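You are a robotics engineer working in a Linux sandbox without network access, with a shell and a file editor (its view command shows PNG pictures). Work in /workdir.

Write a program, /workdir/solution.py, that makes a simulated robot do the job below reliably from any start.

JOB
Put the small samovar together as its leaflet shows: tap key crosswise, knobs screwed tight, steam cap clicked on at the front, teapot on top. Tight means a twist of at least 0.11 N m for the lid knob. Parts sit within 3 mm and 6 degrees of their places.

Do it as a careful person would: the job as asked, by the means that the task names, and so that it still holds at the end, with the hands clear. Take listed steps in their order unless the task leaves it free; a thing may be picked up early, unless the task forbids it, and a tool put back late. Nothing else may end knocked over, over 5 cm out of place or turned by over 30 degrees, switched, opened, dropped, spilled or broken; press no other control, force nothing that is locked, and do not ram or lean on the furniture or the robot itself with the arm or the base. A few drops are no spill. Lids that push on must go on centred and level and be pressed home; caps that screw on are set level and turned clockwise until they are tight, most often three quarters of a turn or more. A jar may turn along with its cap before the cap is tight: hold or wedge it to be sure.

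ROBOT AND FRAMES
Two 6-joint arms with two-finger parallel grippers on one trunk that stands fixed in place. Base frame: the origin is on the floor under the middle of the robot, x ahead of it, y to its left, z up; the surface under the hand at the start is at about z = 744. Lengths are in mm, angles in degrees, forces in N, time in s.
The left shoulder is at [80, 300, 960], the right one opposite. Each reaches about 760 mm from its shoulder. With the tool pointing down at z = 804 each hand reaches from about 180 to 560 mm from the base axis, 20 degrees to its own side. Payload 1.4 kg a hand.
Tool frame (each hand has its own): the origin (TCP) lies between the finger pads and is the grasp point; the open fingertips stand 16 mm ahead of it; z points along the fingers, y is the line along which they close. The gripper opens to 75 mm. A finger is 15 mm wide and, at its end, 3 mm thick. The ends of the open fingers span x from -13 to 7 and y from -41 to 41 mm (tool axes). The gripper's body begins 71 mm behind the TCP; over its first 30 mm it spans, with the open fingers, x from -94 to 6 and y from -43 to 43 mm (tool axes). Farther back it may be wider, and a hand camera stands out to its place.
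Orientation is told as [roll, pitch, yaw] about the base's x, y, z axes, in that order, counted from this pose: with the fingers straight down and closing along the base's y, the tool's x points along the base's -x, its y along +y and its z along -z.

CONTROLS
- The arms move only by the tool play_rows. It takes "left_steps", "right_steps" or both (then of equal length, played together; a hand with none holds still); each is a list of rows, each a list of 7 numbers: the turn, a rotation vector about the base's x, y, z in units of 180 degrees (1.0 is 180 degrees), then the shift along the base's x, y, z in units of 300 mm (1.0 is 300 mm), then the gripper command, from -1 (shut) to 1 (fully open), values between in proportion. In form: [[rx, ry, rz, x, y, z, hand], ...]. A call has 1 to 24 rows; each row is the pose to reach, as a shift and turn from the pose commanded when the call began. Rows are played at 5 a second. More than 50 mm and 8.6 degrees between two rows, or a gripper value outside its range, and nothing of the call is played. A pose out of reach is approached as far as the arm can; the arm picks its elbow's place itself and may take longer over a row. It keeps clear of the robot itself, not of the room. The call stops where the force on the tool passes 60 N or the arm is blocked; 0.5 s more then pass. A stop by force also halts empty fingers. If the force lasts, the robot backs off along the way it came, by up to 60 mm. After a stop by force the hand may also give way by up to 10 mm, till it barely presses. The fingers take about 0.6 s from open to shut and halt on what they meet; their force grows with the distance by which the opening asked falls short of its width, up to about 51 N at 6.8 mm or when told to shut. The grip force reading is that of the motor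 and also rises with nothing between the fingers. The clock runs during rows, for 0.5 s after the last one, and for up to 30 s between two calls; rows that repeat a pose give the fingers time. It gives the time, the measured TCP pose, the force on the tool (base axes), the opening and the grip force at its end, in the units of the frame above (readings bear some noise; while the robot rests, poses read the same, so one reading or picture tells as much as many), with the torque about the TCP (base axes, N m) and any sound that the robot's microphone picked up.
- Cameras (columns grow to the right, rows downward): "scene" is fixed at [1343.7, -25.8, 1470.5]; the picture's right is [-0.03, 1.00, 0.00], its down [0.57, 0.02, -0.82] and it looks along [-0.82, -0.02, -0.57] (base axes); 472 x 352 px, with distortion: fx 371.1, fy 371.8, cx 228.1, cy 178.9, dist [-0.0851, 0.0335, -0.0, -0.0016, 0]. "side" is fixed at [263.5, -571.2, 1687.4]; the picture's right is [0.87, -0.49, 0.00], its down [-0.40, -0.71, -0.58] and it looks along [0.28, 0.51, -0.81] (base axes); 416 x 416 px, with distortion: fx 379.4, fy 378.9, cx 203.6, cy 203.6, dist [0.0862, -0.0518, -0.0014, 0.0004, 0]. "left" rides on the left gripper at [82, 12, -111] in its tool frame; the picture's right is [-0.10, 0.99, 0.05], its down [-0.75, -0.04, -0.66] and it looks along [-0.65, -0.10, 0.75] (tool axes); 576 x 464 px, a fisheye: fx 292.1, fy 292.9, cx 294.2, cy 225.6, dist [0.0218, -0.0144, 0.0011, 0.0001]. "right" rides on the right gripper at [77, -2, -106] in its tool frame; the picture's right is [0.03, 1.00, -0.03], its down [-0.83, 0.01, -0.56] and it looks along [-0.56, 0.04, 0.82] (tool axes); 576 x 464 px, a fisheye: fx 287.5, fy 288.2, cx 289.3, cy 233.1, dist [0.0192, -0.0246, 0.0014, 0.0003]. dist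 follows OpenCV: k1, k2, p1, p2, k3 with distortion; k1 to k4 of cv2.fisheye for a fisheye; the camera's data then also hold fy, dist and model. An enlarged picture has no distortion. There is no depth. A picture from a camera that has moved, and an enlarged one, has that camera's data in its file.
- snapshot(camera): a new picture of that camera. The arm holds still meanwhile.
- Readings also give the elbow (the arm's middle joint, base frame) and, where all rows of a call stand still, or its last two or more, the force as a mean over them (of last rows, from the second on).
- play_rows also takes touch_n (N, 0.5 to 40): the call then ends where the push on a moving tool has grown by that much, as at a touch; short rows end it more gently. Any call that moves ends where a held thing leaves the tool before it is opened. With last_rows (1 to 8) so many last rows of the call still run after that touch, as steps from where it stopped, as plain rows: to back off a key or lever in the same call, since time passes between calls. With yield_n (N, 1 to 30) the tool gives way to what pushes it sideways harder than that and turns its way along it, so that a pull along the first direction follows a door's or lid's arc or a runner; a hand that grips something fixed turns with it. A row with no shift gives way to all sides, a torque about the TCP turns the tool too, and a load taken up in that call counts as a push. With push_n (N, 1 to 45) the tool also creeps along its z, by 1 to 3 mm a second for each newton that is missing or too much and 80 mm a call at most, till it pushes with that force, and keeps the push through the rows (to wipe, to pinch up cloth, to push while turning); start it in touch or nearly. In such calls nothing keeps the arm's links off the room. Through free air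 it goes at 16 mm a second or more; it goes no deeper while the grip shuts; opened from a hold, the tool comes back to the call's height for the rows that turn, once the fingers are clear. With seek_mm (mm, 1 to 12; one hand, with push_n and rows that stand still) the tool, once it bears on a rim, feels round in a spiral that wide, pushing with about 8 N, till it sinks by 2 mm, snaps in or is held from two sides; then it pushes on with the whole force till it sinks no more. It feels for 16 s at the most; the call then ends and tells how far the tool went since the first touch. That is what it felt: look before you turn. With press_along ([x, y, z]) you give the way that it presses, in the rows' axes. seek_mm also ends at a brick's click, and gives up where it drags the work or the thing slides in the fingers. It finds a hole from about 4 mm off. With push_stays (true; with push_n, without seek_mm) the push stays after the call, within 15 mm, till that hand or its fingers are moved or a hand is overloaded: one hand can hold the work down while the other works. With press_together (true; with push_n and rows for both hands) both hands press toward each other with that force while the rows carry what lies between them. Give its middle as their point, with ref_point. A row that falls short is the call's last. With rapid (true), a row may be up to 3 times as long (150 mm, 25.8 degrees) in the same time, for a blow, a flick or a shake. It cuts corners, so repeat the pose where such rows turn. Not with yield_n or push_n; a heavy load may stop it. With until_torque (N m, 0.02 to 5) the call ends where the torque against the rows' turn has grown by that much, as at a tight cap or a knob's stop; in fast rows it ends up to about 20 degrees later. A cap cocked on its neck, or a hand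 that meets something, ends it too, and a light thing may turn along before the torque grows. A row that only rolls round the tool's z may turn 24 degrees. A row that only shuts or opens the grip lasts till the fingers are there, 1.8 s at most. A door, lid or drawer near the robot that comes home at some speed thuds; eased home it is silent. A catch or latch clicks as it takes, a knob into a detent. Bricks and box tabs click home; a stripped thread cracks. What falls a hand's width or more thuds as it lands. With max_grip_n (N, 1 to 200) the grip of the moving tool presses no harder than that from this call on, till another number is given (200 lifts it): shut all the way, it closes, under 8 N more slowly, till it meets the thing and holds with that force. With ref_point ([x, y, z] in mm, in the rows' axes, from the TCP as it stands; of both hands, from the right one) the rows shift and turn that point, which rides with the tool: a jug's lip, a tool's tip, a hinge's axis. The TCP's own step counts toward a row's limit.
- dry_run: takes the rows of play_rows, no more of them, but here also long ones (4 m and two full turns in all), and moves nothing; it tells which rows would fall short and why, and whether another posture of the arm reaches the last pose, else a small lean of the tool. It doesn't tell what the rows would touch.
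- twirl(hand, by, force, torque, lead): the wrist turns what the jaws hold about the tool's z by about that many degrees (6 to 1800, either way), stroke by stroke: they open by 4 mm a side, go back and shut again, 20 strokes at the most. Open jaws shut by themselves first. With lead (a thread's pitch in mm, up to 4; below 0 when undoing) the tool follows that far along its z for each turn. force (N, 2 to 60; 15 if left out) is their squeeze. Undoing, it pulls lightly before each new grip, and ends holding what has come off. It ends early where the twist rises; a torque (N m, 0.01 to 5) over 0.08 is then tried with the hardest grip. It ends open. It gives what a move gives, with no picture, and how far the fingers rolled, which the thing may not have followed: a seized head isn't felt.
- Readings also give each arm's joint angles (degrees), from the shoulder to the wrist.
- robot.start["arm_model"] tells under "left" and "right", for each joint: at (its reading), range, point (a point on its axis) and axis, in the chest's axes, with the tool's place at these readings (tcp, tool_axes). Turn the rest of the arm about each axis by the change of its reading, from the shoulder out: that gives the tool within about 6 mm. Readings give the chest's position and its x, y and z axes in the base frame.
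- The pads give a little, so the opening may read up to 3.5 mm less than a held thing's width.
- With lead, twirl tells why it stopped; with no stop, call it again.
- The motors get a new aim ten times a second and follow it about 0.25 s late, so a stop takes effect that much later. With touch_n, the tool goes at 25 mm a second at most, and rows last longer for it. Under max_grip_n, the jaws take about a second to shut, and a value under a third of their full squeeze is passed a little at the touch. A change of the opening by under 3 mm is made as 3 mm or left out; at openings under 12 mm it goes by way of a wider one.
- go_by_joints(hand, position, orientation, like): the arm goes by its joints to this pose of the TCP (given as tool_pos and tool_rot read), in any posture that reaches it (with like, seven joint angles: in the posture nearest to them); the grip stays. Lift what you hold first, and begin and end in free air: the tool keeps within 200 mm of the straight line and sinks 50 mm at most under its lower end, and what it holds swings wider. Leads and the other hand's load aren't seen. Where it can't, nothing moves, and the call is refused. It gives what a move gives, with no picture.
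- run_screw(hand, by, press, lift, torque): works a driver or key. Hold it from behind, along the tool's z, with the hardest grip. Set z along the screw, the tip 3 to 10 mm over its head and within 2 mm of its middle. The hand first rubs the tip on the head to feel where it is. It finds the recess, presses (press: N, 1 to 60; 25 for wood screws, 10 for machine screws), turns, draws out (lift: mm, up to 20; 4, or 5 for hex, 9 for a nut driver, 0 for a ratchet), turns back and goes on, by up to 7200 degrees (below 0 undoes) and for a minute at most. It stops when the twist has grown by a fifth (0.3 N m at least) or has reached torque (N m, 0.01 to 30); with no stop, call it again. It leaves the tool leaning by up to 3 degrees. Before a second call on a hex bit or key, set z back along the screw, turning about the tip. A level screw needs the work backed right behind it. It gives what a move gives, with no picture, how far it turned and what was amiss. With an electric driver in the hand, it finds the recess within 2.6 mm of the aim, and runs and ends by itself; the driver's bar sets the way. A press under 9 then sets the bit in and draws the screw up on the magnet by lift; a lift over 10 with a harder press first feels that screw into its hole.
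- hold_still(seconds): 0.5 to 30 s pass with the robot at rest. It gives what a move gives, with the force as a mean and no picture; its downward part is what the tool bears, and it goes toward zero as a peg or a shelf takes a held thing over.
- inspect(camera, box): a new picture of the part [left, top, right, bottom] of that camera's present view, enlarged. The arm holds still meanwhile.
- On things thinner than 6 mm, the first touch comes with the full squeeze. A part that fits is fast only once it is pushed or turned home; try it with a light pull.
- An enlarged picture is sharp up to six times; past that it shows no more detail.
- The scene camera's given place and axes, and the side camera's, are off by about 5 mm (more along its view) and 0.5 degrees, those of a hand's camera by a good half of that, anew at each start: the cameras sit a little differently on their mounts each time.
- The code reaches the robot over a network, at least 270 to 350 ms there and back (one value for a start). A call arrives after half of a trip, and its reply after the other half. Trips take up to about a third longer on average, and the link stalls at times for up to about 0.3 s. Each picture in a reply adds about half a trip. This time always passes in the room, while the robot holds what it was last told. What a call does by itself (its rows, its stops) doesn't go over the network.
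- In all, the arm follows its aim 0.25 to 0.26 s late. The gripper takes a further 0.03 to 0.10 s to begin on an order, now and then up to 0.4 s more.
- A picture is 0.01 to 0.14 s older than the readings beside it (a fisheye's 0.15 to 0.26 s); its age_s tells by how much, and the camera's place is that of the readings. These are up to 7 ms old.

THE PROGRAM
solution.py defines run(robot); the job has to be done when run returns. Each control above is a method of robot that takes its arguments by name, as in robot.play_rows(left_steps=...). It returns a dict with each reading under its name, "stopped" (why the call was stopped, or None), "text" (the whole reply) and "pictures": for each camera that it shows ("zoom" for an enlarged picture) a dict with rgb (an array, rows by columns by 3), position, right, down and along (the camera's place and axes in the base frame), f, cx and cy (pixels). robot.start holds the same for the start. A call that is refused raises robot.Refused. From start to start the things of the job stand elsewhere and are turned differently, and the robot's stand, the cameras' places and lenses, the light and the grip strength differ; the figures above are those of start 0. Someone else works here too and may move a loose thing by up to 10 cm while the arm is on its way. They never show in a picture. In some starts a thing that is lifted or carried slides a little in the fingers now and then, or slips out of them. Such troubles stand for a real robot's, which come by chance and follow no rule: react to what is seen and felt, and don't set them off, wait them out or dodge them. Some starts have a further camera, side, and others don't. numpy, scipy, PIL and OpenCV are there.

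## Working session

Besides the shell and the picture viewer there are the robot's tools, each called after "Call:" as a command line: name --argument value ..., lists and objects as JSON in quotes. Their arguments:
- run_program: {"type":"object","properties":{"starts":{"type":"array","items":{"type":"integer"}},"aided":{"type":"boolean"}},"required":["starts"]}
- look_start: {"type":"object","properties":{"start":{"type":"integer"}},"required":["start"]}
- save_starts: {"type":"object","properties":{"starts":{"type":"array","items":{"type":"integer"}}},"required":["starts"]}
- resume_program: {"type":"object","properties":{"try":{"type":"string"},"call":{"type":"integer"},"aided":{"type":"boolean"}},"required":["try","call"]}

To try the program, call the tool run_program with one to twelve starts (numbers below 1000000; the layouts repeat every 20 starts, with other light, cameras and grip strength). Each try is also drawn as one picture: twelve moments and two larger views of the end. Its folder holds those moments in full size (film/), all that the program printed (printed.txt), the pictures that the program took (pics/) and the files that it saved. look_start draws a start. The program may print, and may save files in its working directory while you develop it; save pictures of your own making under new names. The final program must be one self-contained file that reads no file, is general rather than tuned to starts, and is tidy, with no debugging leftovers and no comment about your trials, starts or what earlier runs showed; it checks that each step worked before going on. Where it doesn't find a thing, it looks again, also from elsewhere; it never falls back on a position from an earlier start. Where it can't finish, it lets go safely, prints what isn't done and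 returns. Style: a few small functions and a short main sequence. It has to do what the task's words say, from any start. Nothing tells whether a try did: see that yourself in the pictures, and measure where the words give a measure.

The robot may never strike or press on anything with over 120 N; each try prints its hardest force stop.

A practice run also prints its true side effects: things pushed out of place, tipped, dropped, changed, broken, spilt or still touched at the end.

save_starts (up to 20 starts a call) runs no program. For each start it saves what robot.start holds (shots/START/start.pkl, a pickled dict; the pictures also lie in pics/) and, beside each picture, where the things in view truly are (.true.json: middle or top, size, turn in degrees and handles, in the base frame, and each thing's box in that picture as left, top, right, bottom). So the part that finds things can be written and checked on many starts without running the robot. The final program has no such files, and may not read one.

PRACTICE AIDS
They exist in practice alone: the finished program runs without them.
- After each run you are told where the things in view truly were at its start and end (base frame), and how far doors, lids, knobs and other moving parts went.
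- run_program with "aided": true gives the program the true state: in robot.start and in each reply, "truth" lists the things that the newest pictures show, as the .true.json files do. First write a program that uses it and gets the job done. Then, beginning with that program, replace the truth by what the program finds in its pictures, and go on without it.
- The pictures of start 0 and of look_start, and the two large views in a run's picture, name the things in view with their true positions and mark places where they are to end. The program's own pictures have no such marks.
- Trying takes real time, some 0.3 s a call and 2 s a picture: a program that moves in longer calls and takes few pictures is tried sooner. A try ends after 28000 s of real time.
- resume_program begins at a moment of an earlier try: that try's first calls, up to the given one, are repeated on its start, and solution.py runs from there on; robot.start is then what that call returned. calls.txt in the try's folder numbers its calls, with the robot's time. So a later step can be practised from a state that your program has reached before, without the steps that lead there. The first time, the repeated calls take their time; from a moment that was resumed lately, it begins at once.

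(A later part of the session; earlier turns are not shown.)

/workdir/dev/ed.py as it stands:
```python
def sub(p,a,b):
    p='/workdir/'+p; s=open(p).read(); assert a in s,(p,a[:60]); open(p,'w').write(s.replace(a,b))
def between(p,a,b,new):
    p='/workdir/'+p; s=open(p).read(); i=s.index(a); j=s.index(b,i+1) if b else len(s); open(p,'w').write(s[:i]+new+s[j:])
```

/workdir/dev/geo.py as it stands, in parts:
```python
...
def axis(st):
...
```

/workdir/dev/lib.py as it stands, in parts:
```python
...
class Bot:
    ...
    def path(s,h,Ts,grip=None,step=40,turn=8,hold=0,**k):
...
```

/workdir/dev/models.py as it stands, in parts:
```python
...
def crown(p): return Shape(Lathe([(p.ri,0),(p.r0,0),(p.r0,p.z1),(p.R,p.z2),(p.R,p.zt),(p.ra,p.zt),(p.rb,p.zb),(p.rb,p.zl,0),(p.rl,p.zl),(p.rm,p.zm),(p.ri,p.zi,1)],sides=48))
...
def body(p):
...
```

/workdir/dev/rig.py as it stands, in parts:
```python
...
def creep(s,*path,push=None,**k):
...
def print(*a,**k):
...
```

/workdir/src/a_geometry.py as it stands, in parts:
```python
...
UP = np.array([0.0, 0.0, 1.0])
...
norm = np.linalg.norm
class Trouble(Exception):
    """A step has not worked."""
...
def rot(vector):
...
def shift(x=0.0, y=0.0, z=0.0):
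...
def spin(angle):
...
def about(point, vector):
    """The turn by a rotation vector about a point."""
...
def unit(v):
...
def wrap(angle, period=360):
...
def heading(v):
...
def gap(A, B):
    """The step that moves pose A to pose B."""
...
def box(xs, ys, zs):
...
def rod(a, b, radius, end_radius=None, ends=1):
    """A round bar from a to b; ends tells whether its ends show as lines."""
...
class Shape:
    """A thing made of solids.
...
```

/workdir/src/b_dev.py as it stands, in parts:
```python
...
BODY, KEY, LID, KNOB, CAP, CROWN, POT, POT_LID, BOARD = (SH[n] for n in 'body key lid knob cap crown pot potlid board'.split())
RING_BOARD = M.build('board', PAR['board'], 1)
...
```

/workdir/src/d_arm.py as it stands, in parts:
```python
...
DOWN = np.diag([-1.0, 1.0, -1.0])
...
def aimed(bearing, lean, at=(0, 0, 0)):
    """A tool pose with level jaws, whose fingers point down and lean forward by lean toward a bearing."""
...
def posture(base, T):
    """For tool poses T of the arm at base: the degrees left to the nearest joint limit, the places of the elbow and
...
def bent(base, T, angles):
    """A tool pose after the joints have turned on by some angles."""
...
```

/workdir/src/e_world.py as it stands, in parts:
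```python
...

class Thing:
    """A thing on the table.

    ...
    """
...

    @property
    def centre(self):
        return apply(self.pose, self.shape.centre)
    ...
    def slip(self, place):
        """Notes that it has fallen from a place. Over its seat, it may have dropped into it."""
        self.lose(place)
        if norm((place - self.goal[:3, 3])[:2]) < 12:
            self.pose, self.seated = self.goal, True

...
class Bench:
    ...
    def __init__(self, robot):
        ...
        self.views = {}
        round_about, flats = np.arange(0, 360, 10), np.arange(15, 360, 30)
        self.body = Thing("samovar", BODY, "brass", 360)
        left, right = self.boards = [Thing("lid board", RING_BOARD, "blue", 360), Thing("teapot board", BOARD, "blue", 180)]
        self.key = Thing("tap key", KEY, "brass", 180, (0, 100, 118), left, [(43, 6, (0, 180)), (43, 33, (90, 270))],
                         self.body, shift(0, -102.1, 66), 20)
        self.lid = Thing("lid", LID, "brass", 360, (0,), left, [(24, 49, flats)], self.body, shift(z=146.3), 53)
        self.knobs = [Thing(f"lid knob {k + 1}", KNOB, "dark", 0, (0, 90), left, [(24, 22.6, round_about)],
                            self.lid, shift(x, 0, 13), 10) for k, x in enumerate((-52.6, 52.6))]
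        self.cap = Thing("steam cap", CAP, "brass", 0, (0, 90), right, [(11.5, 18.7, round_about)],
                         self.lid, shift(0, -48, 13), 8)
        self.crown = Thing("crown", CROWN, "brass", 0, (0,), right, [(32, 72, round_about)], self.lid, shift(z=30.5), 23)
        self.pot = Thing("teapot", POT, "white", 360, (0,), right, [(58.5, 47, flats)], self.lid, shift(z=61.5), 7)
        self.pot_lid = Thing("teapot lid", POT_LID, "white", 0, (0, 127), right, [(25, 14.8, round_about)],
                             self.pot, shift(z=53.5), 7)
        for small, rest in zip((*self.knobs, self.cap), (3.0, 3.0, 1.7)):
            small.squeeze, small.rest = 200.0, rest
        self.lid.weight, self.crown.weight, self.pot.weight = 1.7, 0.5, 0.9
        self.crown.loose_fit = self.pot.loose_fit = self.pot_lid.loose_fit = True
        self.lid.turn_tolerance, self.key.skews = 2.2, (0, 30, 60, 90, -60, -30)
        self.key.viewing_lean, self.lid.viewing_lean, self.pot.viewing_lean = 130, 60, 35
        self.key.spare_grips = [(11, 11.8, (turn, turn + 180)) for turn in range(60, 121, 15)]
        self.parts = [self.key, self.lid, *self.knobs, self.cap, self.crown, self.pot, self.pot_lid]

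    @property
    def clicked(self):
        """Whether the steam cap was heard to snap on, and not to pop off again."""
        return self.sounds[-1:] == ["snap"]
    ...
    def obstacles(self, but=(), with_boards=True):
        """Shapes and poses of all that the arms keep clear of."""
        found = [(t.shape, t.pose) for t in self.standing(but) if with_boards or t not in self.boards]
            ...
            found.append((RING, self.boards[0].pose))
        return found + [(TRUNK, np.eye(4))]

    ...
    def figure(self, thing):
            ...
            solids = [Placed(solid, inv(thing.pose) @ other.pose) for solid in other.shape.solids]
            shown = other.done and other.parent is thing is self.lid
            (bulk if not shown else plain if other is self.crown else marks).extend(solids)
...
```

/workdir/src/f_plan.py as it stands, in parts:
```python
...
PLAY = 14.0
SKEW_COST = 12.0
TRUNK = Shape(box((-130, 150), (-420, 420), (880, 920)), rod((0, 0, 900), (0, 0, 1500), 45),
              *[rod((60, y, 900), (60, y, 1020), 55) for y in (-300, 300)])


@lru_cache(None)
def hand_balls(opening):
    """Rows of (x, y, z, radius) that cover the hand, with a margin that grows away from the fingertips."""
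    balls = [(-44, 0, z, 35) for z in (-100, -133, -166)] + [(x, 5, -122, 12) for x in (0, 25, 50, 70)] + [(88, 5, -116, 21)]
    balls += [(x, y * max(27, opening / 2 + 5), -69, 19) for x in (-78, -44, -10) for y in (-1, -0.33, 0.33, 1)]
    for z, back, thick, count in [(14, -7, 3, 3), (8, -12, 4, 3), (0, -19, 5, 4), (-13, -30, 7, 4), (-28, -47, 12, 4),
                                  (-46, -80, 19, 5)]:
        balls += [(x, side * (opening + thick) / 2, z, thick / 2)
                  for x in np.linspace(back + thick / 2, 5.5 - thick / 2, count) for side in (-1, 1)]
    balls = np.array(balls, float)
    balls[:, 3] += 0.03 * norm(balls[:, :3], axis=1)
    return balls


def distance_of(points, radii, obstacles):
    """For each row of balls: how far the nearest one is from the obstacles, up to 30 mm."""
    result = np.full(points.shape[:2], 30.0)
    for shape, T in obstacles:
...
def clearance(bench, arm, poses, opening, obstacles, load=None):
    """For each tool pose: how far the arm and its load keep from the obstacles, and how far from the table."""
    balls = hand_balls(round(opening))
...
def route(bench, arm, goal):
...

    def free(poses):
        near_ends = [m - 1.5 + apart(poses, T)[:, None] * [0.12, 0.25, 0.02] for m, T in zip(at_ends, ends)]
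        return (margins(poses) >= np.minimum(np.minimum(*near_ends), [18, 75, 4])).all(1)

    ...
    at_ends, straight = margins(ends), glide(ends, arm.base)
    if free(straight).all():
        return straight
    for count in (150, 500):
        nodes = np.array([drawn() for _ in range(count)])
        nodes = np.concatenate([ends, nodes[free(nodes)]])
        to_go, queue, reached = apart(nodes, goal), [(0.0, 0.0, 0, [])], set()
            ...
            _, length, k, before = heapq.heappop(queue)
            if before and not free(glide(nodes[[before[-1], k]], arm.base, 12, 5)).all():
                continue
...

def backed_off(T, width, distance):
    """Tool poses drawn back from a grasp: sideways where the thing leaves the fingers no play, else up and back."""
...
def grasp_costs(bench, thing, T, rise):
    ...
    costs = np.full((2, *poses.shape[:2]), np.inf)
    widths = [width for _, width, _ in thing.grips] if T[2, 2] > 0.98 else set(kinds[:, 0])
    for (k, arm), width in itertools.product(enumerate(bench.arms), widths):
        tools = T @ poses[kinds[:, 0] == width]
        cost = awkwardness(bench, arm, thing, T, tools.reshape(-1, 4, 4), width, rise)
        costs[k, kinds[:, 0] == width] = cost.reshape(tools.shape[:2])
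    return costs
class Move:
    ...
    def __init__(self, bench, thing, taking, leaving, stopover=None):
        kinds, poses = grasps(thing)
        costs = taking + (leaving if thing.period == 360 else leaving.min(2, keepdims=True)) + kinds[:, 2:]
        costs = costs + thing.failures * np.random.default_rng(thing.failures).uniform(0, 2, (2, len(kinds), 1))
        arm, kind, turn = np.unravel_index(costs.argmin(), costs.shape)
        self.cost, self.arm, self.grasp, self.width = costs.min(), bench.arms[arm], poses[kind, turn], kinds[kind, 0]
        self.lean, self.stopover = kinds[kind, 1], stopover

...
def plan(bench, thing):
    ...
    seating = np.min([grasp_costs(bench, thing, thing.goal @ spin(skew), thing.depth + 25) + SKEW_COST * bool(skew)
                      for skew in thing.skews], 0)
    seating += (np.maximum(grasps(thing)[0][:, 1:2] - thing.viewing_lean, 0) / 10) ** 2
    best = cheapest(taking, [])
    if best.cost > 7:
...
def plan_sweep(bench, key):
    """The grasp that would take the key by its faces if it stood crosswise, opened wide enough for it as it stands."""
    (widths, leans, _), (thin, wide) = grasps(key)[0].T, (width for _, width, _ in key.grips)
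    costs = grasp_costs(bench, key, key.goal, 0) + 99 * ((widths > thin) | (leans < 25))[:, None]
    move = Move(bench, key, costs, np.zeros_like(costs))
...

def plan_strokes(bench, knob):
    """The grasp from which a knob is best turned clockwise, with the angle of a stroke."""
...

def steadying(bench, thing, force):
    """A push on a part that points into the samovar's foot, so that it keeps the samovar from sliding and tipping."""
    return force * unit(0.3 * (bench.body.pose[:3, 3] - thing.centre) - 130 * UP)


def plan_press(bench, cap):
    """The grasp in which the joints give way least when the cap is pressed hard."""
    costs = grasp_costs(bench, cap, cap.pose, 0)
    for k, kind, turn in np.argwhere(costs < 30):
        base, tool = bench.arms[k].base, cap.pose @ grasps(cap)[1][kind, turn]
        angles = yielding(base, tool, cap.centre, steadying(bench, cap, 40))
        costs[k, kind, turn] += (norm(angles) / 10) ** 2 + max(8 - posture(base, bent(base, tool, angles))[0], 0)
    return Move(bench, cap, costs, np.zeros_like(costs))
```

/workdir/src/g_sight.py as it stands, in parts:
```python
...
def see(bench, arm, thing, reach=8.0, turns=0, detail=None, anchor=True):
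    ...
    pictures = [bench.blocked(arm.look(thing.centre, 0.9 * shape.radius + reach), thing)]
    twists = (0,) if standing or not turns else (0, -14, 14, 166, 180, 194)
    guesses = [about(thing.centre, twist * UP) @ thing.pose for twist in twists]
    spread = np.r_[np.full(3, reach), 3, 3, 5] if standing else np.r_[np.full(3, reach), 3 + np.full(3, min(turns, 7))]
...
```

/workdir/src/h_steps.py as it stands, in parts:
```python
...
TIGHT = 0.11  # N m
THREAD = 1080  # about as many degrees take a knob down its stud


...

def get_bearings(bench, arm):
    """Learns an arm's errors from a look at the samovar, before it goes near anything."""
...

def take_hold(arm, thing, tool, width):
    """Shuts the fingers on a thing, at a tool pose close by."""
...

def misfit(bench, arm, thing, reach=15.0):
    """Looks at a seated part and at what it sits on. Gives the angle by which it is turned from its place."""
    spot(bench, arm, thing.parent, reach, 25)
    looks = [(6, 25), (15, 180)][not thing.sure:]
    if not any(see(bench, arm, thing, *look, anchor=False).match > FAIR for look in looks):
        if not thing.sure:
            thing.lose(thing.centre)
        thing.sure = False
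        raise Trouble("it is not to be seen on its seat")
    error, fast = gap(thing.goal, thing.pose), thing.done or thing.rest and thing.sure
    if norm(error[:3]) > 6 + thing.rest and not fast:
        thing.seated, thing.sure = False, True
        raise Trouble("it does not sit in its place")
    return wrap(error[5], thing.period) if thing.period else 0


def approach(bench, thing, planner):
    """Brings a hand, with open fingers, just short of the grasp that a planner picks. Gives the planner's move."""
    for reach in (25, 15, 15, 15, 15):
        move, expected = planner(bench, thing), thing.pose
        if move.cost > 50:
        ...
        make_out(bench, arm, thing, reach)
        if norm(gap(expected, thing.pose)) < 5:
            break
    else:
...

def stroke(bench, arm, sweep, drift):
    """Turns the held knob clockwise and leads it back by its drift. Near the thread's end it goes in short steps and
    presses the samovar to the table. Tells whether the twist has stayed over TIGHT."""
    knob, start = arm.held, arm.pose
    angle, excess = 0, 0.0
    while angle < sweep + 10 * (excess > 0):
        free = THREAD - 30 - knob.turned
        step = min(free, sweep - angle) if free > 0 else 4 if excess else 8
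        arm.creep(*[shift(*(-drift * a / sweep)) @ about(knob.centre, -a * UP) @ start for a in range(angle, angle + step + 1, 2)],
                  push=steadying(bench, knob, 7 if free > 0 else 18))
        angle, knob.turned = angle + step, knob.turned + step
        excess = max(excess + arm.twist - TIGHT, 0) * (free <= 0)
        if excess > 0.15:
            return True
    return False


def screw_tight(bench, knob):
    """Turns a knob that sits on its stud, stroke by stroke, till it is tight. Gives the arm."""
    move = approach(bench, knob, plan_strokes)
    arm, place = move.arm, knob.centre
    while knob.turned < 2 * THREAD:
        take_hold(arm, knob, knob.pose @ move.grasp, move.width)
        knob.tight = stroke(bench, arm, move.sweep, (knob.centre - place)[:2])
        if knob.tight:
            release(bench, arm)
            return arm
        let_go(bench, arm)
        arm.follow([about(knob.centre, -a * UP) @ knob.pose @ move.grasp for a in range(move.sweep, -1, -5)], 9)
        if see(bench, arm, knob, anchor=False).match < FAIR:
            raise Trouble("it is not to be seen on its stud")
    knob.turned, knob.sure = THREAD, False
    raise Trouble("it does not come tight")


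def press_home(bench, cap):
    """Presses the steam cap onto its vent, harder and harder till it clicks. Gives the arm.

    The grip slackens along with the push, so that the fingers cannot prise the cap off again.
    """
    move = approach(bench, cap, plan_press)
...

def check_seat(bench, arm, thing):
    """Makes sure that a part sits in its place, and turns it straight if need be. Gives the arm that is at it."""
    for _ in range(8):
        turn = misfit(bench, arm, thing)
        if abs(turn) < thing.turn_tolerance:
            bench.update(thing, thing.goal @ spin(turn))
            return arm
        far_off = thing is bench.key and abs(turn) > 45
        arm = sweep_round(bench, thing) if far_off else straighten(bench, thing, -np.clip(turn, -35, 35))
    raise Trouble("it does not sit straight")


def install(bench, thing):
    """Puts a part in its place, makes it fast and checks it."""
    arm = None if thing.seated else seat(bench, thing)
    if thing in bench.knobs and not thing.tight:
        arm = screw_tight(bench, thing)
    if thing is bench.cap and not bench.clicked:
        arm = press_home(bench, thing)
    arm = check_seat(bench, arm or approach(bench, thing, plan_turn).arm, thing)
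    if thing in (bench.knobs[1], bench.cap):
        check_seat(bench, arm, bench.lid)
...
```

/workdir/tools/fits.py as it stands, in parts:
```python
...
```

```bash
cd /workdir && for s in 66 76 79 77; do echo == $s; grep -B12 -A4 "checkpoint teapot seated" runs/032_start$s/trace.txt | grep -v "play\|checkp" | cut -c1-190 | sed 's/  */ /g'; done
```

```text
== 66
531 held teapot 0.48/444 hold [19.2 -0.2 37.3] axis [-59.4 0.1 -80.4] to goal [-0.7 -3.1 32.2 0.3 1.2 0.5]
533 see r lid 0.42/554 off [11.4 -9.2 -6.1] slack [-0.0 -0.2 -1.3 -2.0] err[12.4 -10.0 -0.6] yaw3 tilt0/0
538 settle r x5 left [-0.4 0.1 -2.1 -0.2 0.2 0.0] sag [1.5 0.2 2.1] 
539 held teapot 0.48/445 hold [19.2 -0.2 37.3] axis [-59.4 0.1 -80.4] to goal [-0.5 0.4 16.1 0.3 -0.1 0.1]
541 see r lid 0.40/544 off [10.4 -8.7 -5.5] slack [-0.0 -0.2 -1.2 -2.0] err[12.4 -10.0 -0.6] yaw3 tilt0/0
542 settle r x1 left [0.5 0.3 0.0 0.1 -0.1 0.1] sag [1.5 0.2 2.1] 
546 lower r x4 left [0.3 -0.2 -0.9 -0.2 0.2 0.0] sag [1.5 0.2 2.1] 0.9
551 see r lid 0.40/240 off [10.0 -8.9 -6.4] slack [-0.0 -0.3 -1.2 -2.0] err[12.4 -10.0 -0.6] yaw2 tilt0/0
552 see r teapot 0.45/410 off [9.9 -9.1 -6.5] slack [-0.0 -0.3 -1.2 -1.9] err[13.9 -9.7 -1.9] yaw1 tilt0/0
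552 MISFIT teapot [-0.6 -1.7 -0.9 1.5] true 405 -8 977 y-78 t0 / 407 -6 900 y-80 t0 / 375 -13 839 y-79 t0
== 76
648 held teapot 0.41/404 hold [16.6 -0.0 32.2] axis [-58.1 0.2 -81.4] to goal [1.1 -0.4 31.1 -0.7 1.0 -0.3]
650 see r lid 0.45/472 off [7.9 -2.7 -12.1] slack [0.1 1.2 -1.0 0.6] err[3.2 2.2 -8.9] yaw1 tilt0/0
652 settle r x2 left [0.0 0.2 0.2 -0.1 0.0 -0.2] sag [0.1 0.6 2.7] 
653 held teapot 0.40/402 hold [16.6 -0.0 32.1] axis [-58.0 0.2 -81.5] to goal [-0.3 -0.8 13.5 0.2 -0.2 0.4]
655 see r lid 0.45/462 off [8.7 -3.3 -11.7] slack [0.1 1.2 -1.0 0.6] err[3.2 2.2 -8.9] yaw1 tilt0/0
660 settle r x5 left [-0.3 0.5 -0.5 0.1 0.0 0.2] sag [0.7 0.6 2.5] 
664 lower r x4 left [-0.9 -0.4 -0.7 0.1 -0.1 -0.1] sag [0.7 0.6 2.5] 0.7
669 see r lid 0.40/197 off [8.5 -1.7 -11.4] slack [0.1 1.3 -0.9 0.6] err[3.2 2.2 -8.9] yaw0 tilt0/0
670 see r teapot 0.46/387 off [8.3 -1.8 -11.4] slack [0.1 1.2 -0.9 0.5] err[4.0 2.4 -9.6] yaw-0 tilt0/0
670 MISFIT teapot [-2.2 2.4 -0.2 0.2] true 456 -70 985 y-127 t0 / 459 -72 908 y-128 t0 / 433 -53 847 y-128 t0
== 79
631 held teapot 0.39/435 hold [23.6 -0.2 34.3] axis [-71.1 0.4 -70.3] to goal [1.9 1.2 32.9 -0.3 0.0 -0.3]
633 see r lid 0.42/527 off [-0.9 3.0 -5.4] slack [0.2 2.4 2.6 -1.4] err[-7.1 -2.0 -3.2] yaw-0 tilt0/0
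634 settle r x1 left [0.5 -0.5 1.3 0.4 -0.4 0.1] sag [0.7 0.1 0.7] 
635 held teapot 0.41/435 hold [23.6 -0.2 34.3] axis [-71.1 0.4 -70.3] to goal [0.8 -1.4 12.0 -0.5 0.5 -0.0]
637 see r lid 0.41/471 off [-0.9 3.2 -5.5] slack [0.2 2.3 2.6 -1.4] err[-7.1 -2.0 -3.2] yaw1 tilt0/0
642 settle r x5 left [0.5 0.3 2.3 0.1 -0.5 0.1] sag [1.3 0.4 3.7] 
645 lower r x3 left [0.0 0.2 -1.6 0.1 0.2 -0.1] sag [1.3 0.4 3.7] 1.6
650 see r lid 0.45/194 off [-2.1 3.6 -6.3] slack [0.2 2.3 2.5 -1.4] err[-7.1 -2.0 -3.2] yaw0 tilt0/0
651 see r teapot 0.42/401 off [-2.0 3.7 -6.2] slack [0.2 2.3 2.5 -1.4] err[-6.2 -2.3 -4.0] yaw-0 tilt0/0
651 MISFIT teapot [-1.1 -0.2 -0.4 0.4] true 565 -148 982 y-79 t0 / 567 -148 905 y-80 t0 / 536 -154 844 y-79 t0
== 77
585 held teapot 0.40/453 hold [15.3 -0.1 33.0] axis [-58.2 0.3 -81.3] to goal [0.3 -1.3 29.5 -0.4 1.3 0.3]
587 see r lid 0.36/585 off [7.0 6.6 -8.0] slack [0.2 1.8 -0.5 -2.6] err[2.7 8.8 -3.9] yaw-1 tilt0/0
589 settle r x2 left [0.1 0.5 -1.3 0.1 -0.1 0.1] sag [1.6 0.4 3.2] 
590 held teapot 0.38/453 hold [15.3 -0.1 33.1] axis [-58.2 0.3 -81.3] to goal [0.4 -0.5 15.0 -0.0 0.4 -0.0]
592 see r lid 0.35/564 off [6.6 7.0 -7.8] slack [0.2 1.7 -0.4 -2.6] err[2.7 8.8 -3.9] yaw2 tilt0/0
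594 settle r x2 left [0.5 0.0 -0.1 -0.1 -0.1 -0.1] sag [1.3 0.2 2.7] 
598 lower r x4 left [0.0 0.1 -0.2 -0.3 0.2 0.0] sag [1.3 0.2 2.7] 0.2
603 see r lid 0.41/275 off [7.8 6.5 -7.6] slack [0.2 1.7 -0.4 -2.6] err[2.7 8.8 -3.9] yaw0 tilt0/0
604 see r teapot 0.43/406 off [8.0 6.7 -7.5] slack [0.2 1.7 -0.4 -2.7] err[3.2 8.9 -5.0] yaw1 tilt0/0
604 MISFIT teapot [2.4 0.4 -0.6 1.6] true 448 -31 984 y-64 t0 / 446 -31 907 y-65 t0 / 417 -43 846 y-67 t0
```

```bash
cd /workdir && grep -A400 "checkpoint teapot seated" runs/032_start70/trace.txt | grep "see\|MISFIT\|plan" | cut -c1-200 | sed 's/  */ /g; s/off \[.*\] err/err/' | head -40
```

```text
701 see l lid 0.41/230 err[-9.8 3.3 8.9] yaw4 tilt0/0
702 see l teapot 0.38/412 err[-11.3 3.8 8.4] yaw1 tilt0/0
702 MISFIT teapot [-0.4 0.8 -0.0 -4.9] true 535 18 976 y-119 t0 / 534 18 899 y-117 t0 / 505 32 837 y-116 t0
702 plan_turn teapot left lean 50.0 cost 0.9 
704 see l lid 0.38/240 err[-9.8 3.3 8.9] yaw-1 tilt0/0
705 see l teapot 0.45/406 err[-11.8 4.2 8.9] yaw1 tilt0/0
705 MISFIT teapot [-1.0 1.2 0.5 0.2] true 535 18 976 y-119 t0 / 534 18 899 y-117 t0 / 505 32 837 y-116 t0
709 see l teapot 0.42/412 err[-11.8 4.2 8.9] yaw1 tilt0/0
718 see l lid 0.35/239 err[-9.8 3.3 8.9] yaw-1 tilt0/0
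719 see l teapot 0.45/403 err[-11.3 2.9 8.3] yaw1 tilt0/0
719 MISFIT teapot [0.6 1.7 -0.1 5.7] true 536 20 976 y-113 t0 / 534 18 899 y-117 t0 / 505 32 837 y-116 t0
719 plan_turn teapot left lean 50.0 cost 0.9 
721 see l lid 0.39/247 err[-9.8 3.3 8.9] yaw4 tilt0/0
722 see l teapot 0.46/409 err[-12.1 3.1 9.2] yaw1 tilt0/0
722 MISFIT teapot [-0.2 2.1 0.8 1.1] true 536 20 976 y-113 t0 / 534 18 899 y-117 t0 / 505 32 837 y-116 t0
725 see l teapot 0.43/415 err[-12.1 3.1 9.2] yaw1 tilt0/0
735 see l lid 0.37/233 err[-9.8 3.3 8.9] yaw3 tilt0/0
736 see l teapot 0.47/405 err[-11.9 2.9 8.8] yaw1 tilt0/0
736 MISFIT teapot [0.1 2.8 0.4 -4.2] true 536 21 976 y-119 t0 / 534 18 899 y-117 t0 / 505 32 837 y-116 t0
736 plan_turn teapot left lean 50.0 cost 0.9 
738 see l lid 0.39/236 err[-9.8 3.3 8.9] yaw3 tilt0/0
739 see l teapot 0.46/401 err[-12.3 3.3 9.6] yaw1 tilt0/0
739 MISFIT teapot [-0.4 3.2 1.2 -4.0] true 536 21 976 y-119 t0 / 534 18 899 y-117 t0 / 505 32 837 y-116 t0
742 see l teapot 0.44/412 err[-12.3 3.3 9.6] yaw1 tilt0/0
751 see l lid 0.36/236 err[-9.8 3.3 8.9] yaw2 tilt0/0
752 see l teapot 0.46/411 err[-12.7 3.6 10.0] yaw1 tilt0/0
752 MISFIT teapot [0.2 3.4 1.6 1.4] true 537 21 976 y-114 t0 / 534 18 899 y-117 t0 / 505 32 837 y-116 t0
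752 plan teapot lid right lean 50.0 w 14.8 cost 2.0 
756 see r teapot lid 0.61/554 err[0.0 -0.6 8.2] yaw0 tilt0/0
759 see r teapot lid 0.51/575 err[0.0 -0.6 8.2] yaw0 tilt0/0
768 see r teapot 0.47/795 err[-12.8 0.3 8.4] yaw-0 tilt0/0
776 see r teapot 0.40/692 err[-12.8 0.3 8.4] yaw0 tilt0/0
789 see r teapot 0.46/295 err[-12.8 0.3 8.4] yaw-0 tilt0/0
790 see r teapot lid 0.54/467 err[-14.1 1.1 8.5] yaw0 tilt0/0
790 MISFIT teapot lid [-0.4 0.6 -0.1 0.0] true 538 21 1014 y100 t0 / 537 21 976 y-114 t0 / 505 32 837 y-116 t0
```

```bash
cd /workdir && python tools/fits.py 032_70:701,704,721
```

```text
(no output)
```

View /tmp/o.jpg

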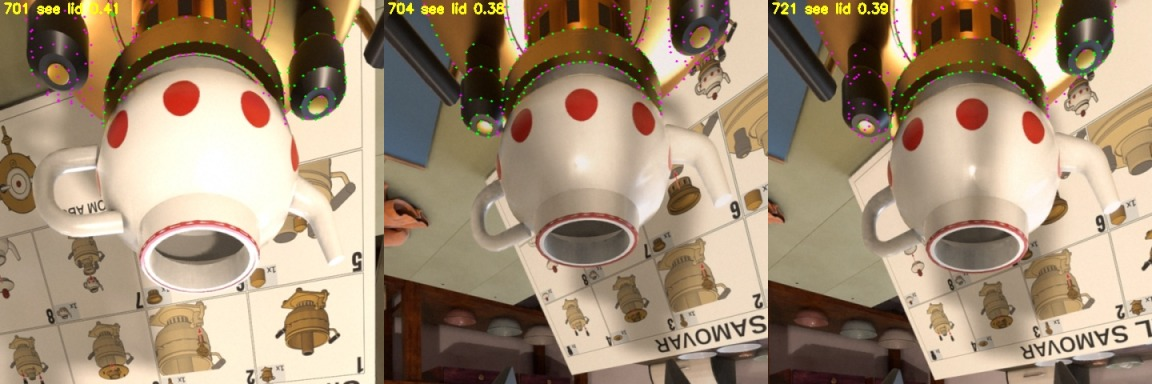

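```bash
cd /workdir && cat tools/slides.py | head -20; python tools/slides.py 2>&1 | tail -40 | cut -c1-160; python - <<'E'
import json,glob
d=json.load(open(glob.glob('/workdir/shots/0/pics/*scene.true.json')[0]))
for t in (d if isinstance(d,list) else d.get('things',d)):
    if 'teapot'==t['name'][-6:]: print(t)
E
```

```text
import re,glob,sys,numpy as np
for f in sorted(glob.glob('/workdir/runs/%s*/trace.txt'%(sys.argv[1] if len(sys.argv)>1 else ''))):
    last=None; out=[]; n=0
    for l in open(f):
        if 'max_grip_n' in l: last=None
        m=re.match(r'\s*(\d+)\s+held (.*) ([\d.]+)/\d+ hold \[(.*?)\] axis \[(.*?)\]',l)
        if m and float(m[3])>.25:
            v=np.array((m[4]+' '+m[5]).split(),float); n+=last is None
            if last is not None and (np.linalg.norm((v-last)[:3])>1.2 or np.linalg.norm((v-last)[3:])>5): out.append('%s %s d%.1f a%.0f'%(m[1],m[2],np.linalg.norm((v-last)[:3]),np.linalg.norm((v-last)[3:])*.57))
            last=v
        if 'left the tool' in l: out.append(l.split()[0]+' DROP')
    if n: print(f.split('/')[3],n,'grasps:','; '.join(out))
018_start3 2 grasps: 88 lid d3.3 a1; 115 DROP
018_start8 4 grasps: 
020_start14 3 grasps: 
020_start3 3 grasps: 
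020_start8 3 grasps: 
021_start14 5 grasps: 
021_start3 5 grasps: 
021_start8 4 grasps: 
023_start0 5 grasps: 285 teapot d2.4 a3
023_start12 1 grasps: 
023_start15 1 grasps: 
023_start4 5 grasps: 
023_start7 2 grasps: 
023_start9 3 grasps: 175 DROP
028_start0 5 grasps: 
028_start12 2 grasps: 
028_start15 9 grasps: 34 tap key d1.9 a0; 71 tap key d4.6 a1; 140 lid d6.0 a1
028_start4 2 grasps: 
028_start7 8 grasps: 35 tap key d2.1 a0; 280 lid knob 2 d4.1 a11; 567 teapot d2.3 a0
028_start8 3 grasps: 
029_start0 9 grasps: 118 lid d4.6 a1; 629 crown d1.4 a0; 669 teapot d5.2 a1; 674 teapot d2.5 a0
029_start12 8 grasps: 
029_start13 7 grasps: 34 tap key d1.8 a1
029_start21 1 grasps: 60 tap key d1.3 a1
029_start4 3 grasps: 
029_start5 9 grasps: 118 lid d7.0 a0; 710 teapot d6.6 a0; 714 DROP
029_start8 10 grasps: 
029_start9 2 grasps: 39 tap key d4.5 a1; 56 tap key d3.2 a0; 93 lid d6.3 a0; 106 DROP; 106 DROP
032_start61 2 grasps: 
032_start62 4 grasps: 101 lid d8.4 a2; 106 lid d7.2 a2
032_start63 8 grasps: 503 teapot d7.1 a0
032_start64 5 grasps: 55 tap key d3.5 a2; 114 lid d5.6 a1
032_start66 8 grasps: 35 tap key d2.6 a1; 497 crown d3.3 a1; 531 teapot d5.8 a1
032_start70 10 grasps: 
032_start71 7 grasps: 561 DROP
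032_start74 4 grasps: 69 lid d4.0 a0; 140 lid knob 1 d0.3 a4; 294 lid knob 2 d0.1 a4
032_start76 10 grasps: 
032_start77 9 grasps: 57 tap key d7.2 a2
032_start78 8 grasps: 34 tap key d3.9 a7; 39 tap key d3.1 a7; 43 tap key d1.8 a3
032_start79 9 grasps: 111 lid d5.9 a0; 631 teapot d5.7 a0
{'name': 'spotted teapot', 'centre': [445.0, -308.0, 783.0], 'size': [125.0, 78.0, 60.0], 'yaw': 128.0, 'tilt': 0, 'foot_top_z': [753.0, 813.0], 'box': [127, 181, 165, 206]}
```

```bash
cd /workdir && cp -r src /tmp/src_032 && python - <<'E'
import sys; sys.path.insert(0,'dev')
from ed import *
W,P,G,H='src/e_world.py','src/f_plan.py','src/g_sight.py','src/h_steps.py'
between(W,'class Thing:','    @property\n    def centre','''class Grip:
    """A way to take a thing: at some height and way out from its axis, where it has some width, from some turns about
    the axis. cost tells how far the grip is shunned, seat_cost how much more so at the seat."""

    def __init__(self, height, width, turns=range(0, 360, 10), out=0.0, cost=0.0, seat_cost=0.0, when_upright=True):
        self.point, self.width, self.turns = (out, 0, height), width, turns
        self.cost, self.seat_cost, self.when_upright = cost, seat_cost, when_upright


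class Thing:
    """A thing on the table.

    period: the turn after which it looks the same, 0 if it is round; tilts: the ways it may lie; home: where to look
    first; parent and seat: its place in the finished samovar; depth: how far it sinks into that place.
    """

    def __init__(self, name, shape, tint, period=0, tilts=(0,), home=None, grips=(), parent=None, seat=None, depth=0.0):
        self.name, self.shape, self.tint, self.period, self.tilts, self.home = name, shape, tint, period, tilts, home
        self.grips, self.parent, self.seat, self.depth = grips, parent, seat, depth
        self.pose, self.sure, self.seated, self.tight, self.done = None, False, False, False, False
        self.last_near, self.not_at, self.failures, self.turned = [], [], 0, 0
        self.squeeze, self.weight = 30.0, 0.15  # N
        self.rest = 0.0  # how far over its seat it is let go
        self.fastens, self.loose_fit, self.turn_tolerance, self.shift_tolerance = False, False, 3.5, np.inf
        self.pad_depths, self.skews, self.viewing_lean = (9, 13) if len(tilts) > 1 else (9,), (0,), 50
        self.tilts_after_fall = tilts

''')
sub(W,'''        self.lose(place)
        if norm''','''        self.lose(place)
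        self.tilts = self.tilts_after_fall
        if norm''')
between(W,'        round_about, flats =','        self.parts = [','''        self.body = Thing("samovar", BODY, "brass", 360)
        left, right = self.boards = [Thing("lid board", RING_BOARD, "blue", 360), Thing("teapot board", BOARD, "blue", 180)]
        flats = range(15, 360, 30)
        key_grips = [Grip(43, 6, (0, 180)), Grip(43, 33, (90, 270)),
                     *[Grip(11, 11.8, (turn, turn + 180), when_upright=False) for turn in range(60, 121, 15)]]
        pot_grips = [Grip(33, 7.4, [180], 57), Grip(33, 7.4, [0], 57, 1, 25), Grip(58.5, 47, flats, 0, 5, 9)]
        self.key = Thing("tap key", KEY, "brass", 180, (0, 100, 118), left, key_grips, self.body, shift(0, -102.1, 66), 20)
        self.lid = Thing("lid", LID, "brass", 360, (0,), left, [Grip(23.5, 49, flats)], self.body, shift(z=146.3), 53)
        self.knobs = [Thing(f"lid knob {k + 1}", KNOB, "dark", 0, (0, 90), left, [Grip(24, 22.6)],
                            self.lid, shift(x, 0, 13), 10) for k, x in enumerate((-52.6, 52.6))]
        self.cap = Thing("steam cap", CAP, "brass", 0, (0, 90), right, [Grip(11, 18.7)], self.lid, shift(0, -48, 13), 8)
        self.crown = Thing("crown", CROWN, "brass", 0, (0,), right, [Grip(32, 72), Grip(8, 49.4, when_upright=False)],
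                           self.lid, shift(z=30.5), 23)
        self.pot = Thing("teapot", POT, "white", 360, (0,), right, pot_grips, self.lid, shift(z=61.5), 7)
        self.pot_lid = Thing("teapot lid", POT_LID, "white", 0, (0, 127), right, [Grip(24.5, 14.8)], self.pot, shift(z=53.5), 7)
        for small, rest in zip((*self.knobs, self.cap), (3.0, 3.0, 1.7)):
            small.fastens, small.squeeze, small.rest = True, 200.0, rest
        for loose in (self.crown, self.pot, self.pot_lid):
            loose.loose_fit, loose.rest = True, 1.5
        self.lid.weight, self.crown.weight, self.pot.weight = 1.7, 0.5, 0.9
        self.lid.turn_tolerance, self.crown.shift_tolerance, self.pot.shift_tolerance = 2.2, 1.8, 1.8
        self.key.skews = 0, 30, 60, 90, -60, -30
        self.key.viewing_lean, self.lid.viewing_lean, self.pot.viewing_lean = 130, 60, 45
        self.crown.tilts_after_fall, self.pot.tilts_after_fall = (0, 68, 180), (0, 63, 90, 125, 180)
''')
sub(W,'''        return found + [(TRUNK, np.eye(4))]''','''        return found''')
sub(W,'"""Shapes and poses of all that the arms keep clear of."""','"""Shapes and poses of the things that the arms keep clear of."""')
sub(W,'shown = other.done and other.parent','shown = (other.done or other.tight) and other.parent')

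between(P,'TRUNK = ','\n\n\n@lru','''TRUNK = Shape(box((-130, 165), (-420, 420), (875, 920)), box((-130, 150), (-120, 120), (600, 880)),
              rod((0, 0, 900), (0, 0, 1500), 45), *[rod((60, y, 900), (60, y, 1020), 55) for y in (-300, 300)])''')
sub(P,'SKEW_COST = 12.0\n','SKEW_COST = 12.0\nFREE_THREAD = 1050  # degrees by which a knob runs down its stud before it may come tight\n')
sub(P,'''how far the arm and its load keep from the obstacles, and how far from the table."""''','''how far the arm and its load keep from the obstacles and the trunk, and how far from the table."""
    obstacles = obstacles + [(TRUNK, shift(*arm.offset))]''')
sub(P,'''    def free(poses):
        near_ends = [m - 1.5 + apart(poses, T)[:, None] * [0.12, 0.25, 0.02] for m, T in zip(at_ends, ends)]
        return (margins(poses) >= np.minimum(np.minimum(*near_ends), [18, 75, 4])).all(1)''','''    def free(poses, care):
        near_ends = [m - 1.5 + care * apart(poses, T)[:, None] * [0.12, 0.25, 0.02] for m, T in zip(at_ends, ends)]
        return (margins(poses) >= np.minimum(np.minimum(*near_ends), care * np.array([18, 75, 4]))).all(1)''')
sub(P,'if free(straight).all():','if free(straight, 1).all():')
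sub(P,'for count in (150, 500):','for count, care in ((150, 1), (500, 1), (500, 0.4)):')
sub(P,'nodes[free(nodes)]','nodes[free(nodes, care)]')
sub(P,'arm.base, 12, 5)).all():','arm.base, 12, 5), care).all():')
between(P,'@lru_cache(None)\ndef grasps','def backed_off','''@lru_cache(None)
def grasps(thing):
    """A table of the kinds of grasp, and for each kind the tool's poses in the thing's frame."""
    kinds, poses, count = [], [], max(len(grip.turns) for grip in thing.grips)
    for grip, depth, lean in itertools.product(thing.grips, thing.pad_depths, LEANS):
        cost = grip.cost + min(((lean - 25) / 40) ** 2, 4) + (depth - thing.pad_depths[0]) / 3
        kinds.append((grip.width, lean, cost, grip.seat_cost + (max(lean - thing.viewing_lean, 0) / 10) ** 2, grip.when_upright))
        poses.append([aimed(turn, lean, grip.point) @ shift(1.5, 0, -depth) for turn in np.resize(grip.turns, count)])
    middle = thing.shape.core.centre  # lying, it may also be taken by its two ends
    for side, extra in itertools.product((-90, 90), range(0, 360 // count, 15)):
        kinds.append((2 * middle[2], 90, 4, 0, False))
        poses.append([spin(turn + extra) @ pose(rot([side, 0, 0]) @ DOWN, middle) @ shift(1.5, 0, -10)
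                      for turn in range(0, 360, 360 // count)])
    return np.rec.fromrecords(kinds, names="width, lean, cost, seat_cost, when_upright"), np.array(poses)


''')
sub(P,'''    widths = [width for _, width, _ in thing.grips] if T[2, 2] > 0.98 else set(kinds[:, 0])
    for (k, arm), width in itertools.product(enumerate(bench.arms), widths):
        tools = T @ poses[kinds[:, 0] == width]''','''    widths = set(kinds.width[kinds.when_upright | (T[2, 2] < 0.98)])
    for (k, arm), width in itertools.product(enumerate(bench.arms), widths):
        tools = T @ poses[kinds.width == width]''')
sub(P,'costs[k, kinds[:, 0] == width] =','costs[k, kinds.width == width] =')
sub(P,'+ kinds[:, 2:]\n','+ kinds.cost[:, None]\n')
sub(P,'poses[kind, turn], kinds[kind, 0]','poses[kind, turn], kinds.width[kind]')
sub(P,'kinds[kind, 1], stopover','kinds.lean[kind], stopover')
sub(P,'''for skew in thing.skews], 0)
    seating += (np.maximum(grasps(thing)[0][:, 1:2] - thing.viewing_lean, 0) / 10) ** 2
''','''for skew in thing.skews], 0) + grasps(thing)[0].seat_cost[:, None]
''')
sub(P,'''    (widths, leans, _), (thin, wide) = grasps(key)[0].T, (width for _, width, _ in key.grips)
    costs = grasp_costs(bench, key, key.goal, 0) + 99 * ((widths > thin) | (leans < 25))[:, None]''','''    kinds, (thin, wide) = grasps(key)[0], (grip.width for grip in key.grips[:2])
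    costs = grasp_costs(bench, key, key.goal, 0) + 99 * ((kinds.width > thin) | (kinds.lean < 25))[:, None]''')
between(P,'def plan_strokes',None,'''def steadying(bench, thing, force):
    """A push on a part that points into the samovar's foot, so that it keeps the samovar from sliding and tipping."""
    return force * unit(0.3 * (bench.body.pose[:3, 3] - thing.centre) - 130 * UP)


def pressing_costs(bench, thing, force):
    """The awkwardness of each grasp of a seated part, with how far the joints give way when it is pressed."""
    costs = grasp_costs(bench, thing, thing.pose, 0)
    for k, kind, turn in np.argwhere(costs < 30):
        base, tool = bench.arms[k].base, thing.pose @ grasps(thing)[1][kind, turn]
        angles = yielding(base, tool, thing.centre, steadying(bench, thing, force))
        room = posture(base, bent(base, tool, angles - bench.arms[k].slack))[0]
        costs[k, kind, turn] += (4 * norm(angles) / force) ** 2 + max(8 - room, 0)
    return costs


def plan_strokes(bench, knob):
    """The grasp from which a knob is best turned clockwise, with the angle of a stroke. The last strokes are short."""
    last, moves = knob.turned >= FREE_THREAD, []
    costs = pressing_costs(bench, knob, 18) if last else grasp_costs(bench, knob, knob.pose, 0)
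    for sweep in (40, 60, 90, 120, 150):
        ahead = [np.roll(costs, k, 2) for k in range(sweep // 10 + 1 + last)]
        along = 0.7 * costs + np.mean(ahead, 0) + 0.3 * np.max(ahead, 0) + (100 if last else 360) / sweep
        moves.append(Move(bench, knob, along, np.zeros_like(costs)))
        moves[-1].sweep = sweep
    return min(moves, key=lambda move: move.cost)


def plan_press(bench, cap):
    """The grasp in which the cap is best pressed hard."""
    costs = pressing_costs(bench, cap, 40)
    return Move(bench, cap, costs, np.zeros_like(costs))
''')

sub(G,'''    twists = (0,) if standing or not turns else (0, -14, 14, 166, 180, 194)
''','''    steps = min(turns, 90) // 15 * (thing is bench.key)
    twists = 15 * np.arange(-steps, steps + 1) if standing or not turns else (0, -14, 14, 166, 180, 194)
''')

sub(H,'THREAD = 1080  # about as many degrees take a knob down its stud\n','')
between(H,'def get_bearings','def take_hold','''def overlook(bench, arm, turn):
    """Takes a hand to where its camera has the whole samovar in view."""
    base = bench.body.pose[:3, 3]
    bearing = heading(base - arm.base) + turn
    tools = np.array([aimed(bearing, 35, base + rot(bearing * UP) @ [-back, 0, 290]) for back in range(120, 400, 10)])
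    travel(bench, arm, tools[np.minimum(posture(arm.base, tools)[0], 6).argmax()])


def get_bearings(bench, arm):
    """Learns an arm's errors from two looks at the samovar, before it goes near anything."""
    for turn in (25, -20):
        overlook(bench, arm, turn)
        if arm.finger_match < 0.33:
            arm.find_fingers()
        if see(bench, arm, bench.body, 45, 180).match > FAIR:
            arm.knows_errors = True


''')
between(H,'def misfit','def approach','''def misfit(bench, arm, thing, reach=15.0):
    """Looks at a seated part and at what it sits on. Gives the angle by which it is turned from its place."""
    for at_parent, at_thing in [((reach, 25), (6, 25)), ((45, 85), (15, 180))][not thing.sure:]:
        spot(bench, arm, thing.parent, *at_parent)
        if see(bench, arm, thing, *at_thing, anchor=False).match > FAIR:
            break
    else:
        if not (thing.sure or thing.done or thing.tight):
            thing.lose(thing.centre)
        thing.sure = False
        raise Trouble("it is not to be seen on its seat")
    error, fast = gap(thing.goal, thing.pose), thing.done or thing.tight or thing.fastens and thing.sure
    thing.sure = True
    if norm(error[:3]) > 6 + thing.rest * thing.fastens and not fast:
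        thing.seated = False
        raise Trouble("it does not sit in its place")
    return wrap(error[5], thing.period) if thing.period else 0


''')
sub(H,'''        if norm(gap(expected, thing.pose)) < 5:
            break''','''        tools = np.array([thing.pose @ move.grasp])
        room = min(posture(arm.base, tools)[0][0], clearance(bench, arm, tools, arm.grip, [])[0, 0] + 6)
        if norm(gap(expected, thing.pose)) < 5 and room > 1:
            break''')
between(H,'def stroke','def press_home','''def stroke(bench, arm, sweep, drift):
    """Turns the held knob clockwise and leads it back by its drift. Near the thread's end it goes in short steps and
    presses the samovar to the table. Tells whether the twist has stayed over TIGHT."""
    knob, start = arm.held, arm.pose
    angle, excess, last = 0, 0.0, knob.turned >= FREE_THREAD
    while angle < sweep + 10 * (excess > 0):
        step = sweep if not last else 4 if excess else 8
        arm.creep(*[shift(*(-drift * a / sweep)) @ about(knob.centre, -a * UP) @ start for a in range(angle, angle + step + 1, 2)],
                  push=steadying(bench, knob, 18 if last else 7))
        angle, knob.turned = angle + step, knob.turned + step
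        excess = max(excess + arm.twist - TIGHT, 0) * last
        if excess > 0.15:
            return True
    return False


def wind(bench, knob, end):
    """Turns a knob on its stud, stroke by stroke, till it is tight or has turned by end degrees in all. Gives the arm."""
    move = approach(bench, knob, plan_strokes)
    arm, place = move.arm, knob.centre
    while True:
        take_hold(arm, knob, knob.pose @ move.grasp, move.width)
        knob.tight = stroke(bench, arm, min(move.sweep, end - knob.turned), (knob.centre - place)[:2])
        if knob.tight or knob.turned >= end:
            release(bench, arm)
            return arm
        let_go(bench, arm)
        arm.follow([about(knob.centre, -a * UP) @ knob.pose @ move.grasp for a in range(move.sweep, -1, -5)], 9)
        if see(bench, arm, knob, anchor=False).match < FAIR:
            raise Trouble("it is not to be seen on its stud")


def screw_tight(bench, knob):
    """Runs a knob down its stud, then tightens it. Gives the arm."""
    if knob.turned < FREE_THREAD:
        wind(bench, knob, FREE_THREAD)
    arm = wind(bench, knob, knob.turned + FREE_THREAD)
    if not knob.tight:
        knob.sure = False
        raise Trouble("it does not come tight")
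    knob.pose = knob.goal
    return arm


''')
between(H,'def check_seat','def install','''def check_seat(bench, arm, thing):
    """Makes sure that a part sits in its place, and sets it straight if need be. Gives the arm that is at it."""
    for attempt in range(8):
        leeway = 1 + 0.13 * min(attempt, 3)
        if thing is bench.pot:
            overlook(bench, arm, 0)
        turn = misfit(bench, arm, thing)
        if norm(gap(thing.goal, thing.pose)[:2]) > leeway * thing.shift_tolerance:
            arm = seat(bench, thing)
        elif abs(turn) < leeway * thing.turn_tolerance:
            if not thing.loose_fit:
                bench.update(thing, thing.goal @ spin(turn))
            return arm
        elif thing is bench.key and abs(turn) > 45:
            arm = sweep_round(bench, thing)
        else:
            arm = straighten(bench, thing, -np.clip(turn, -35, 35))
    raise Trouble("it does not sit straight")


''')
E
tools/build.sh && (python dev/t_plan.py 0 > /tmp/p0.txt 2>&1 & python dev/t_plan.py 1 > /tmp/p1.txt 2>&1; wait; cat /tmp/p0.txt /tmp/p1.txt)
```

```text
0 p key:l25/0 lid:l40/17>l50/8 nob 1:l-65/8 nob 2:l90/11>l60/4 m cap:l35/1 crown:r45/5 eapot:r55/4 t lid:r50/2  6s
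2 p key:r25/0 lid:l45/20>r50/9 nob 1:r35/0 nob 2:r30/0 m cap:r25/1 crown:r35/5 eapot:r45/15 t lid:r45/2  4s
4 p key:r25/1 lid:r15/4 nob 1:l65/6 nob 2:l-45/9>r25/0 m cap:r-35/6 crown:r25/5 eapot:r35/16 t lid:r35/1  8s
6 p key:r10/1 lid:l20/5 nob 1:l25/0 nob 2:l55/4 m cap:r15/1 crown:r25/5 eapot:r35/19 t lid:l40/1  4s
8 p key:r25/1 lid:l0/14>r50/8 nob 1:l40/0 nob 2:l65/5 m cap:r15/1 crown:r25/5 eapot:r50/17 t lid:r35/1  4s
10 p key:l25/0 lid:l20/15>l40/7 nob 1:l60/5 nob 2:l65/5 m cap:l30/1 crown:r45/5 eapot:l35/4>r45/1 t lid:r50/2  4s
12 p key:r25/1 lid:r40/7 nob 1:l75/11 nob 2:r25/0 m cap:r15/1 crown:r25/5 eapot:r35/15 t lid:r35/1  3s
14 p key:l15/0 lid:l40/7 nob 1:r35/0 nob 2:r25/0 m cap:r15/2 crown:r25/5 eapot:r10/5>r45/1 t lid:r35/1  5s
16 p key:l25/0 lid:l25/16>l40/7 nob 1:l35/0 nob 2:l40/0 m cap:l40/2 crown:r25/5 eapot:r5/7>r30/1 t lid:r40/2  4s
18 p key:l15/1 lid:l40/7 nob 1:r35/0 nob 2:r25/0 m cap:r25/2 crown:r30/5 eapot:r5/4>r35/1 t lid:r35/1  5s
1 p key:l90/28>l75/19 lid:l20/5 nob 1:l90/9>l55/2 nob 2:l60/5 m cap:r45/3 crown:r35/5 eapot:r15/19>r40/16 t lid:r45/2  12s
3 p key:l25/0 lid:l25/6 nob 1:l65/7 nob 2:l30/0 m cap:l25/1 crown:r50/5 eapot:r55/3 t lid:l50/3  2s
5 p key:r25/0 lid:l50/28>l40/17>r50/8 nob 1:r40/2 nob 2:r40/0 m cap:r25/1 crown:r30/5 eapot:r50/3 t lid:r40/2  2s
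7 p key:l15/0 lid:l25/5 nob 1:l55/5 nob 2:r40/0 m cap:r15/1 crown:r25/5 eapot:r30/15 t lid:r35/1  5s
9 p key:l40/1 lid:l25/6 nob 1:l-60/7 nob 2:l25/0 m cap:l45/3 crown:r25/5 eapot:r5/20>r40/15 t lid:r30/1  8s
11 p key:l40/0 lid:r50/8 nob 1:r35/0 nob 2:r25/0 m cap:r25/1 crown:r30/5 eapot:r5/9>r50/3 t lid:r40/2  4s
13 p key:r45/0 lid:l20/6 nob 1:l-80/10 nob 2:l90/10>l55/2 m cap:l15/1 crown:r40/7 eapot:r45/1 t lid:r50/2  8s
15 p key:r45/1 lid:l-30/10 nob 1:l25/0 nob 2:l35/0 m cap:l30/1 crown:r40/5 eapot:r15/13>r55/4 t lid:l40/2  5s
17 p key:l25/0 lid:l30/6 nob 1:r35/0 nob 2:r25/0 m cap:r15/1 crown:r30/5 eapot:r25/20>r40/15 t lid:l50/2  6s
19 p key:r25/0 lid:l40/17>r50/8 nob 1:l55/3 nob 2:r35/0 m cap:r25/2 crown:r40/5 eapot:r50/18 t lid:r45/2  3s
```

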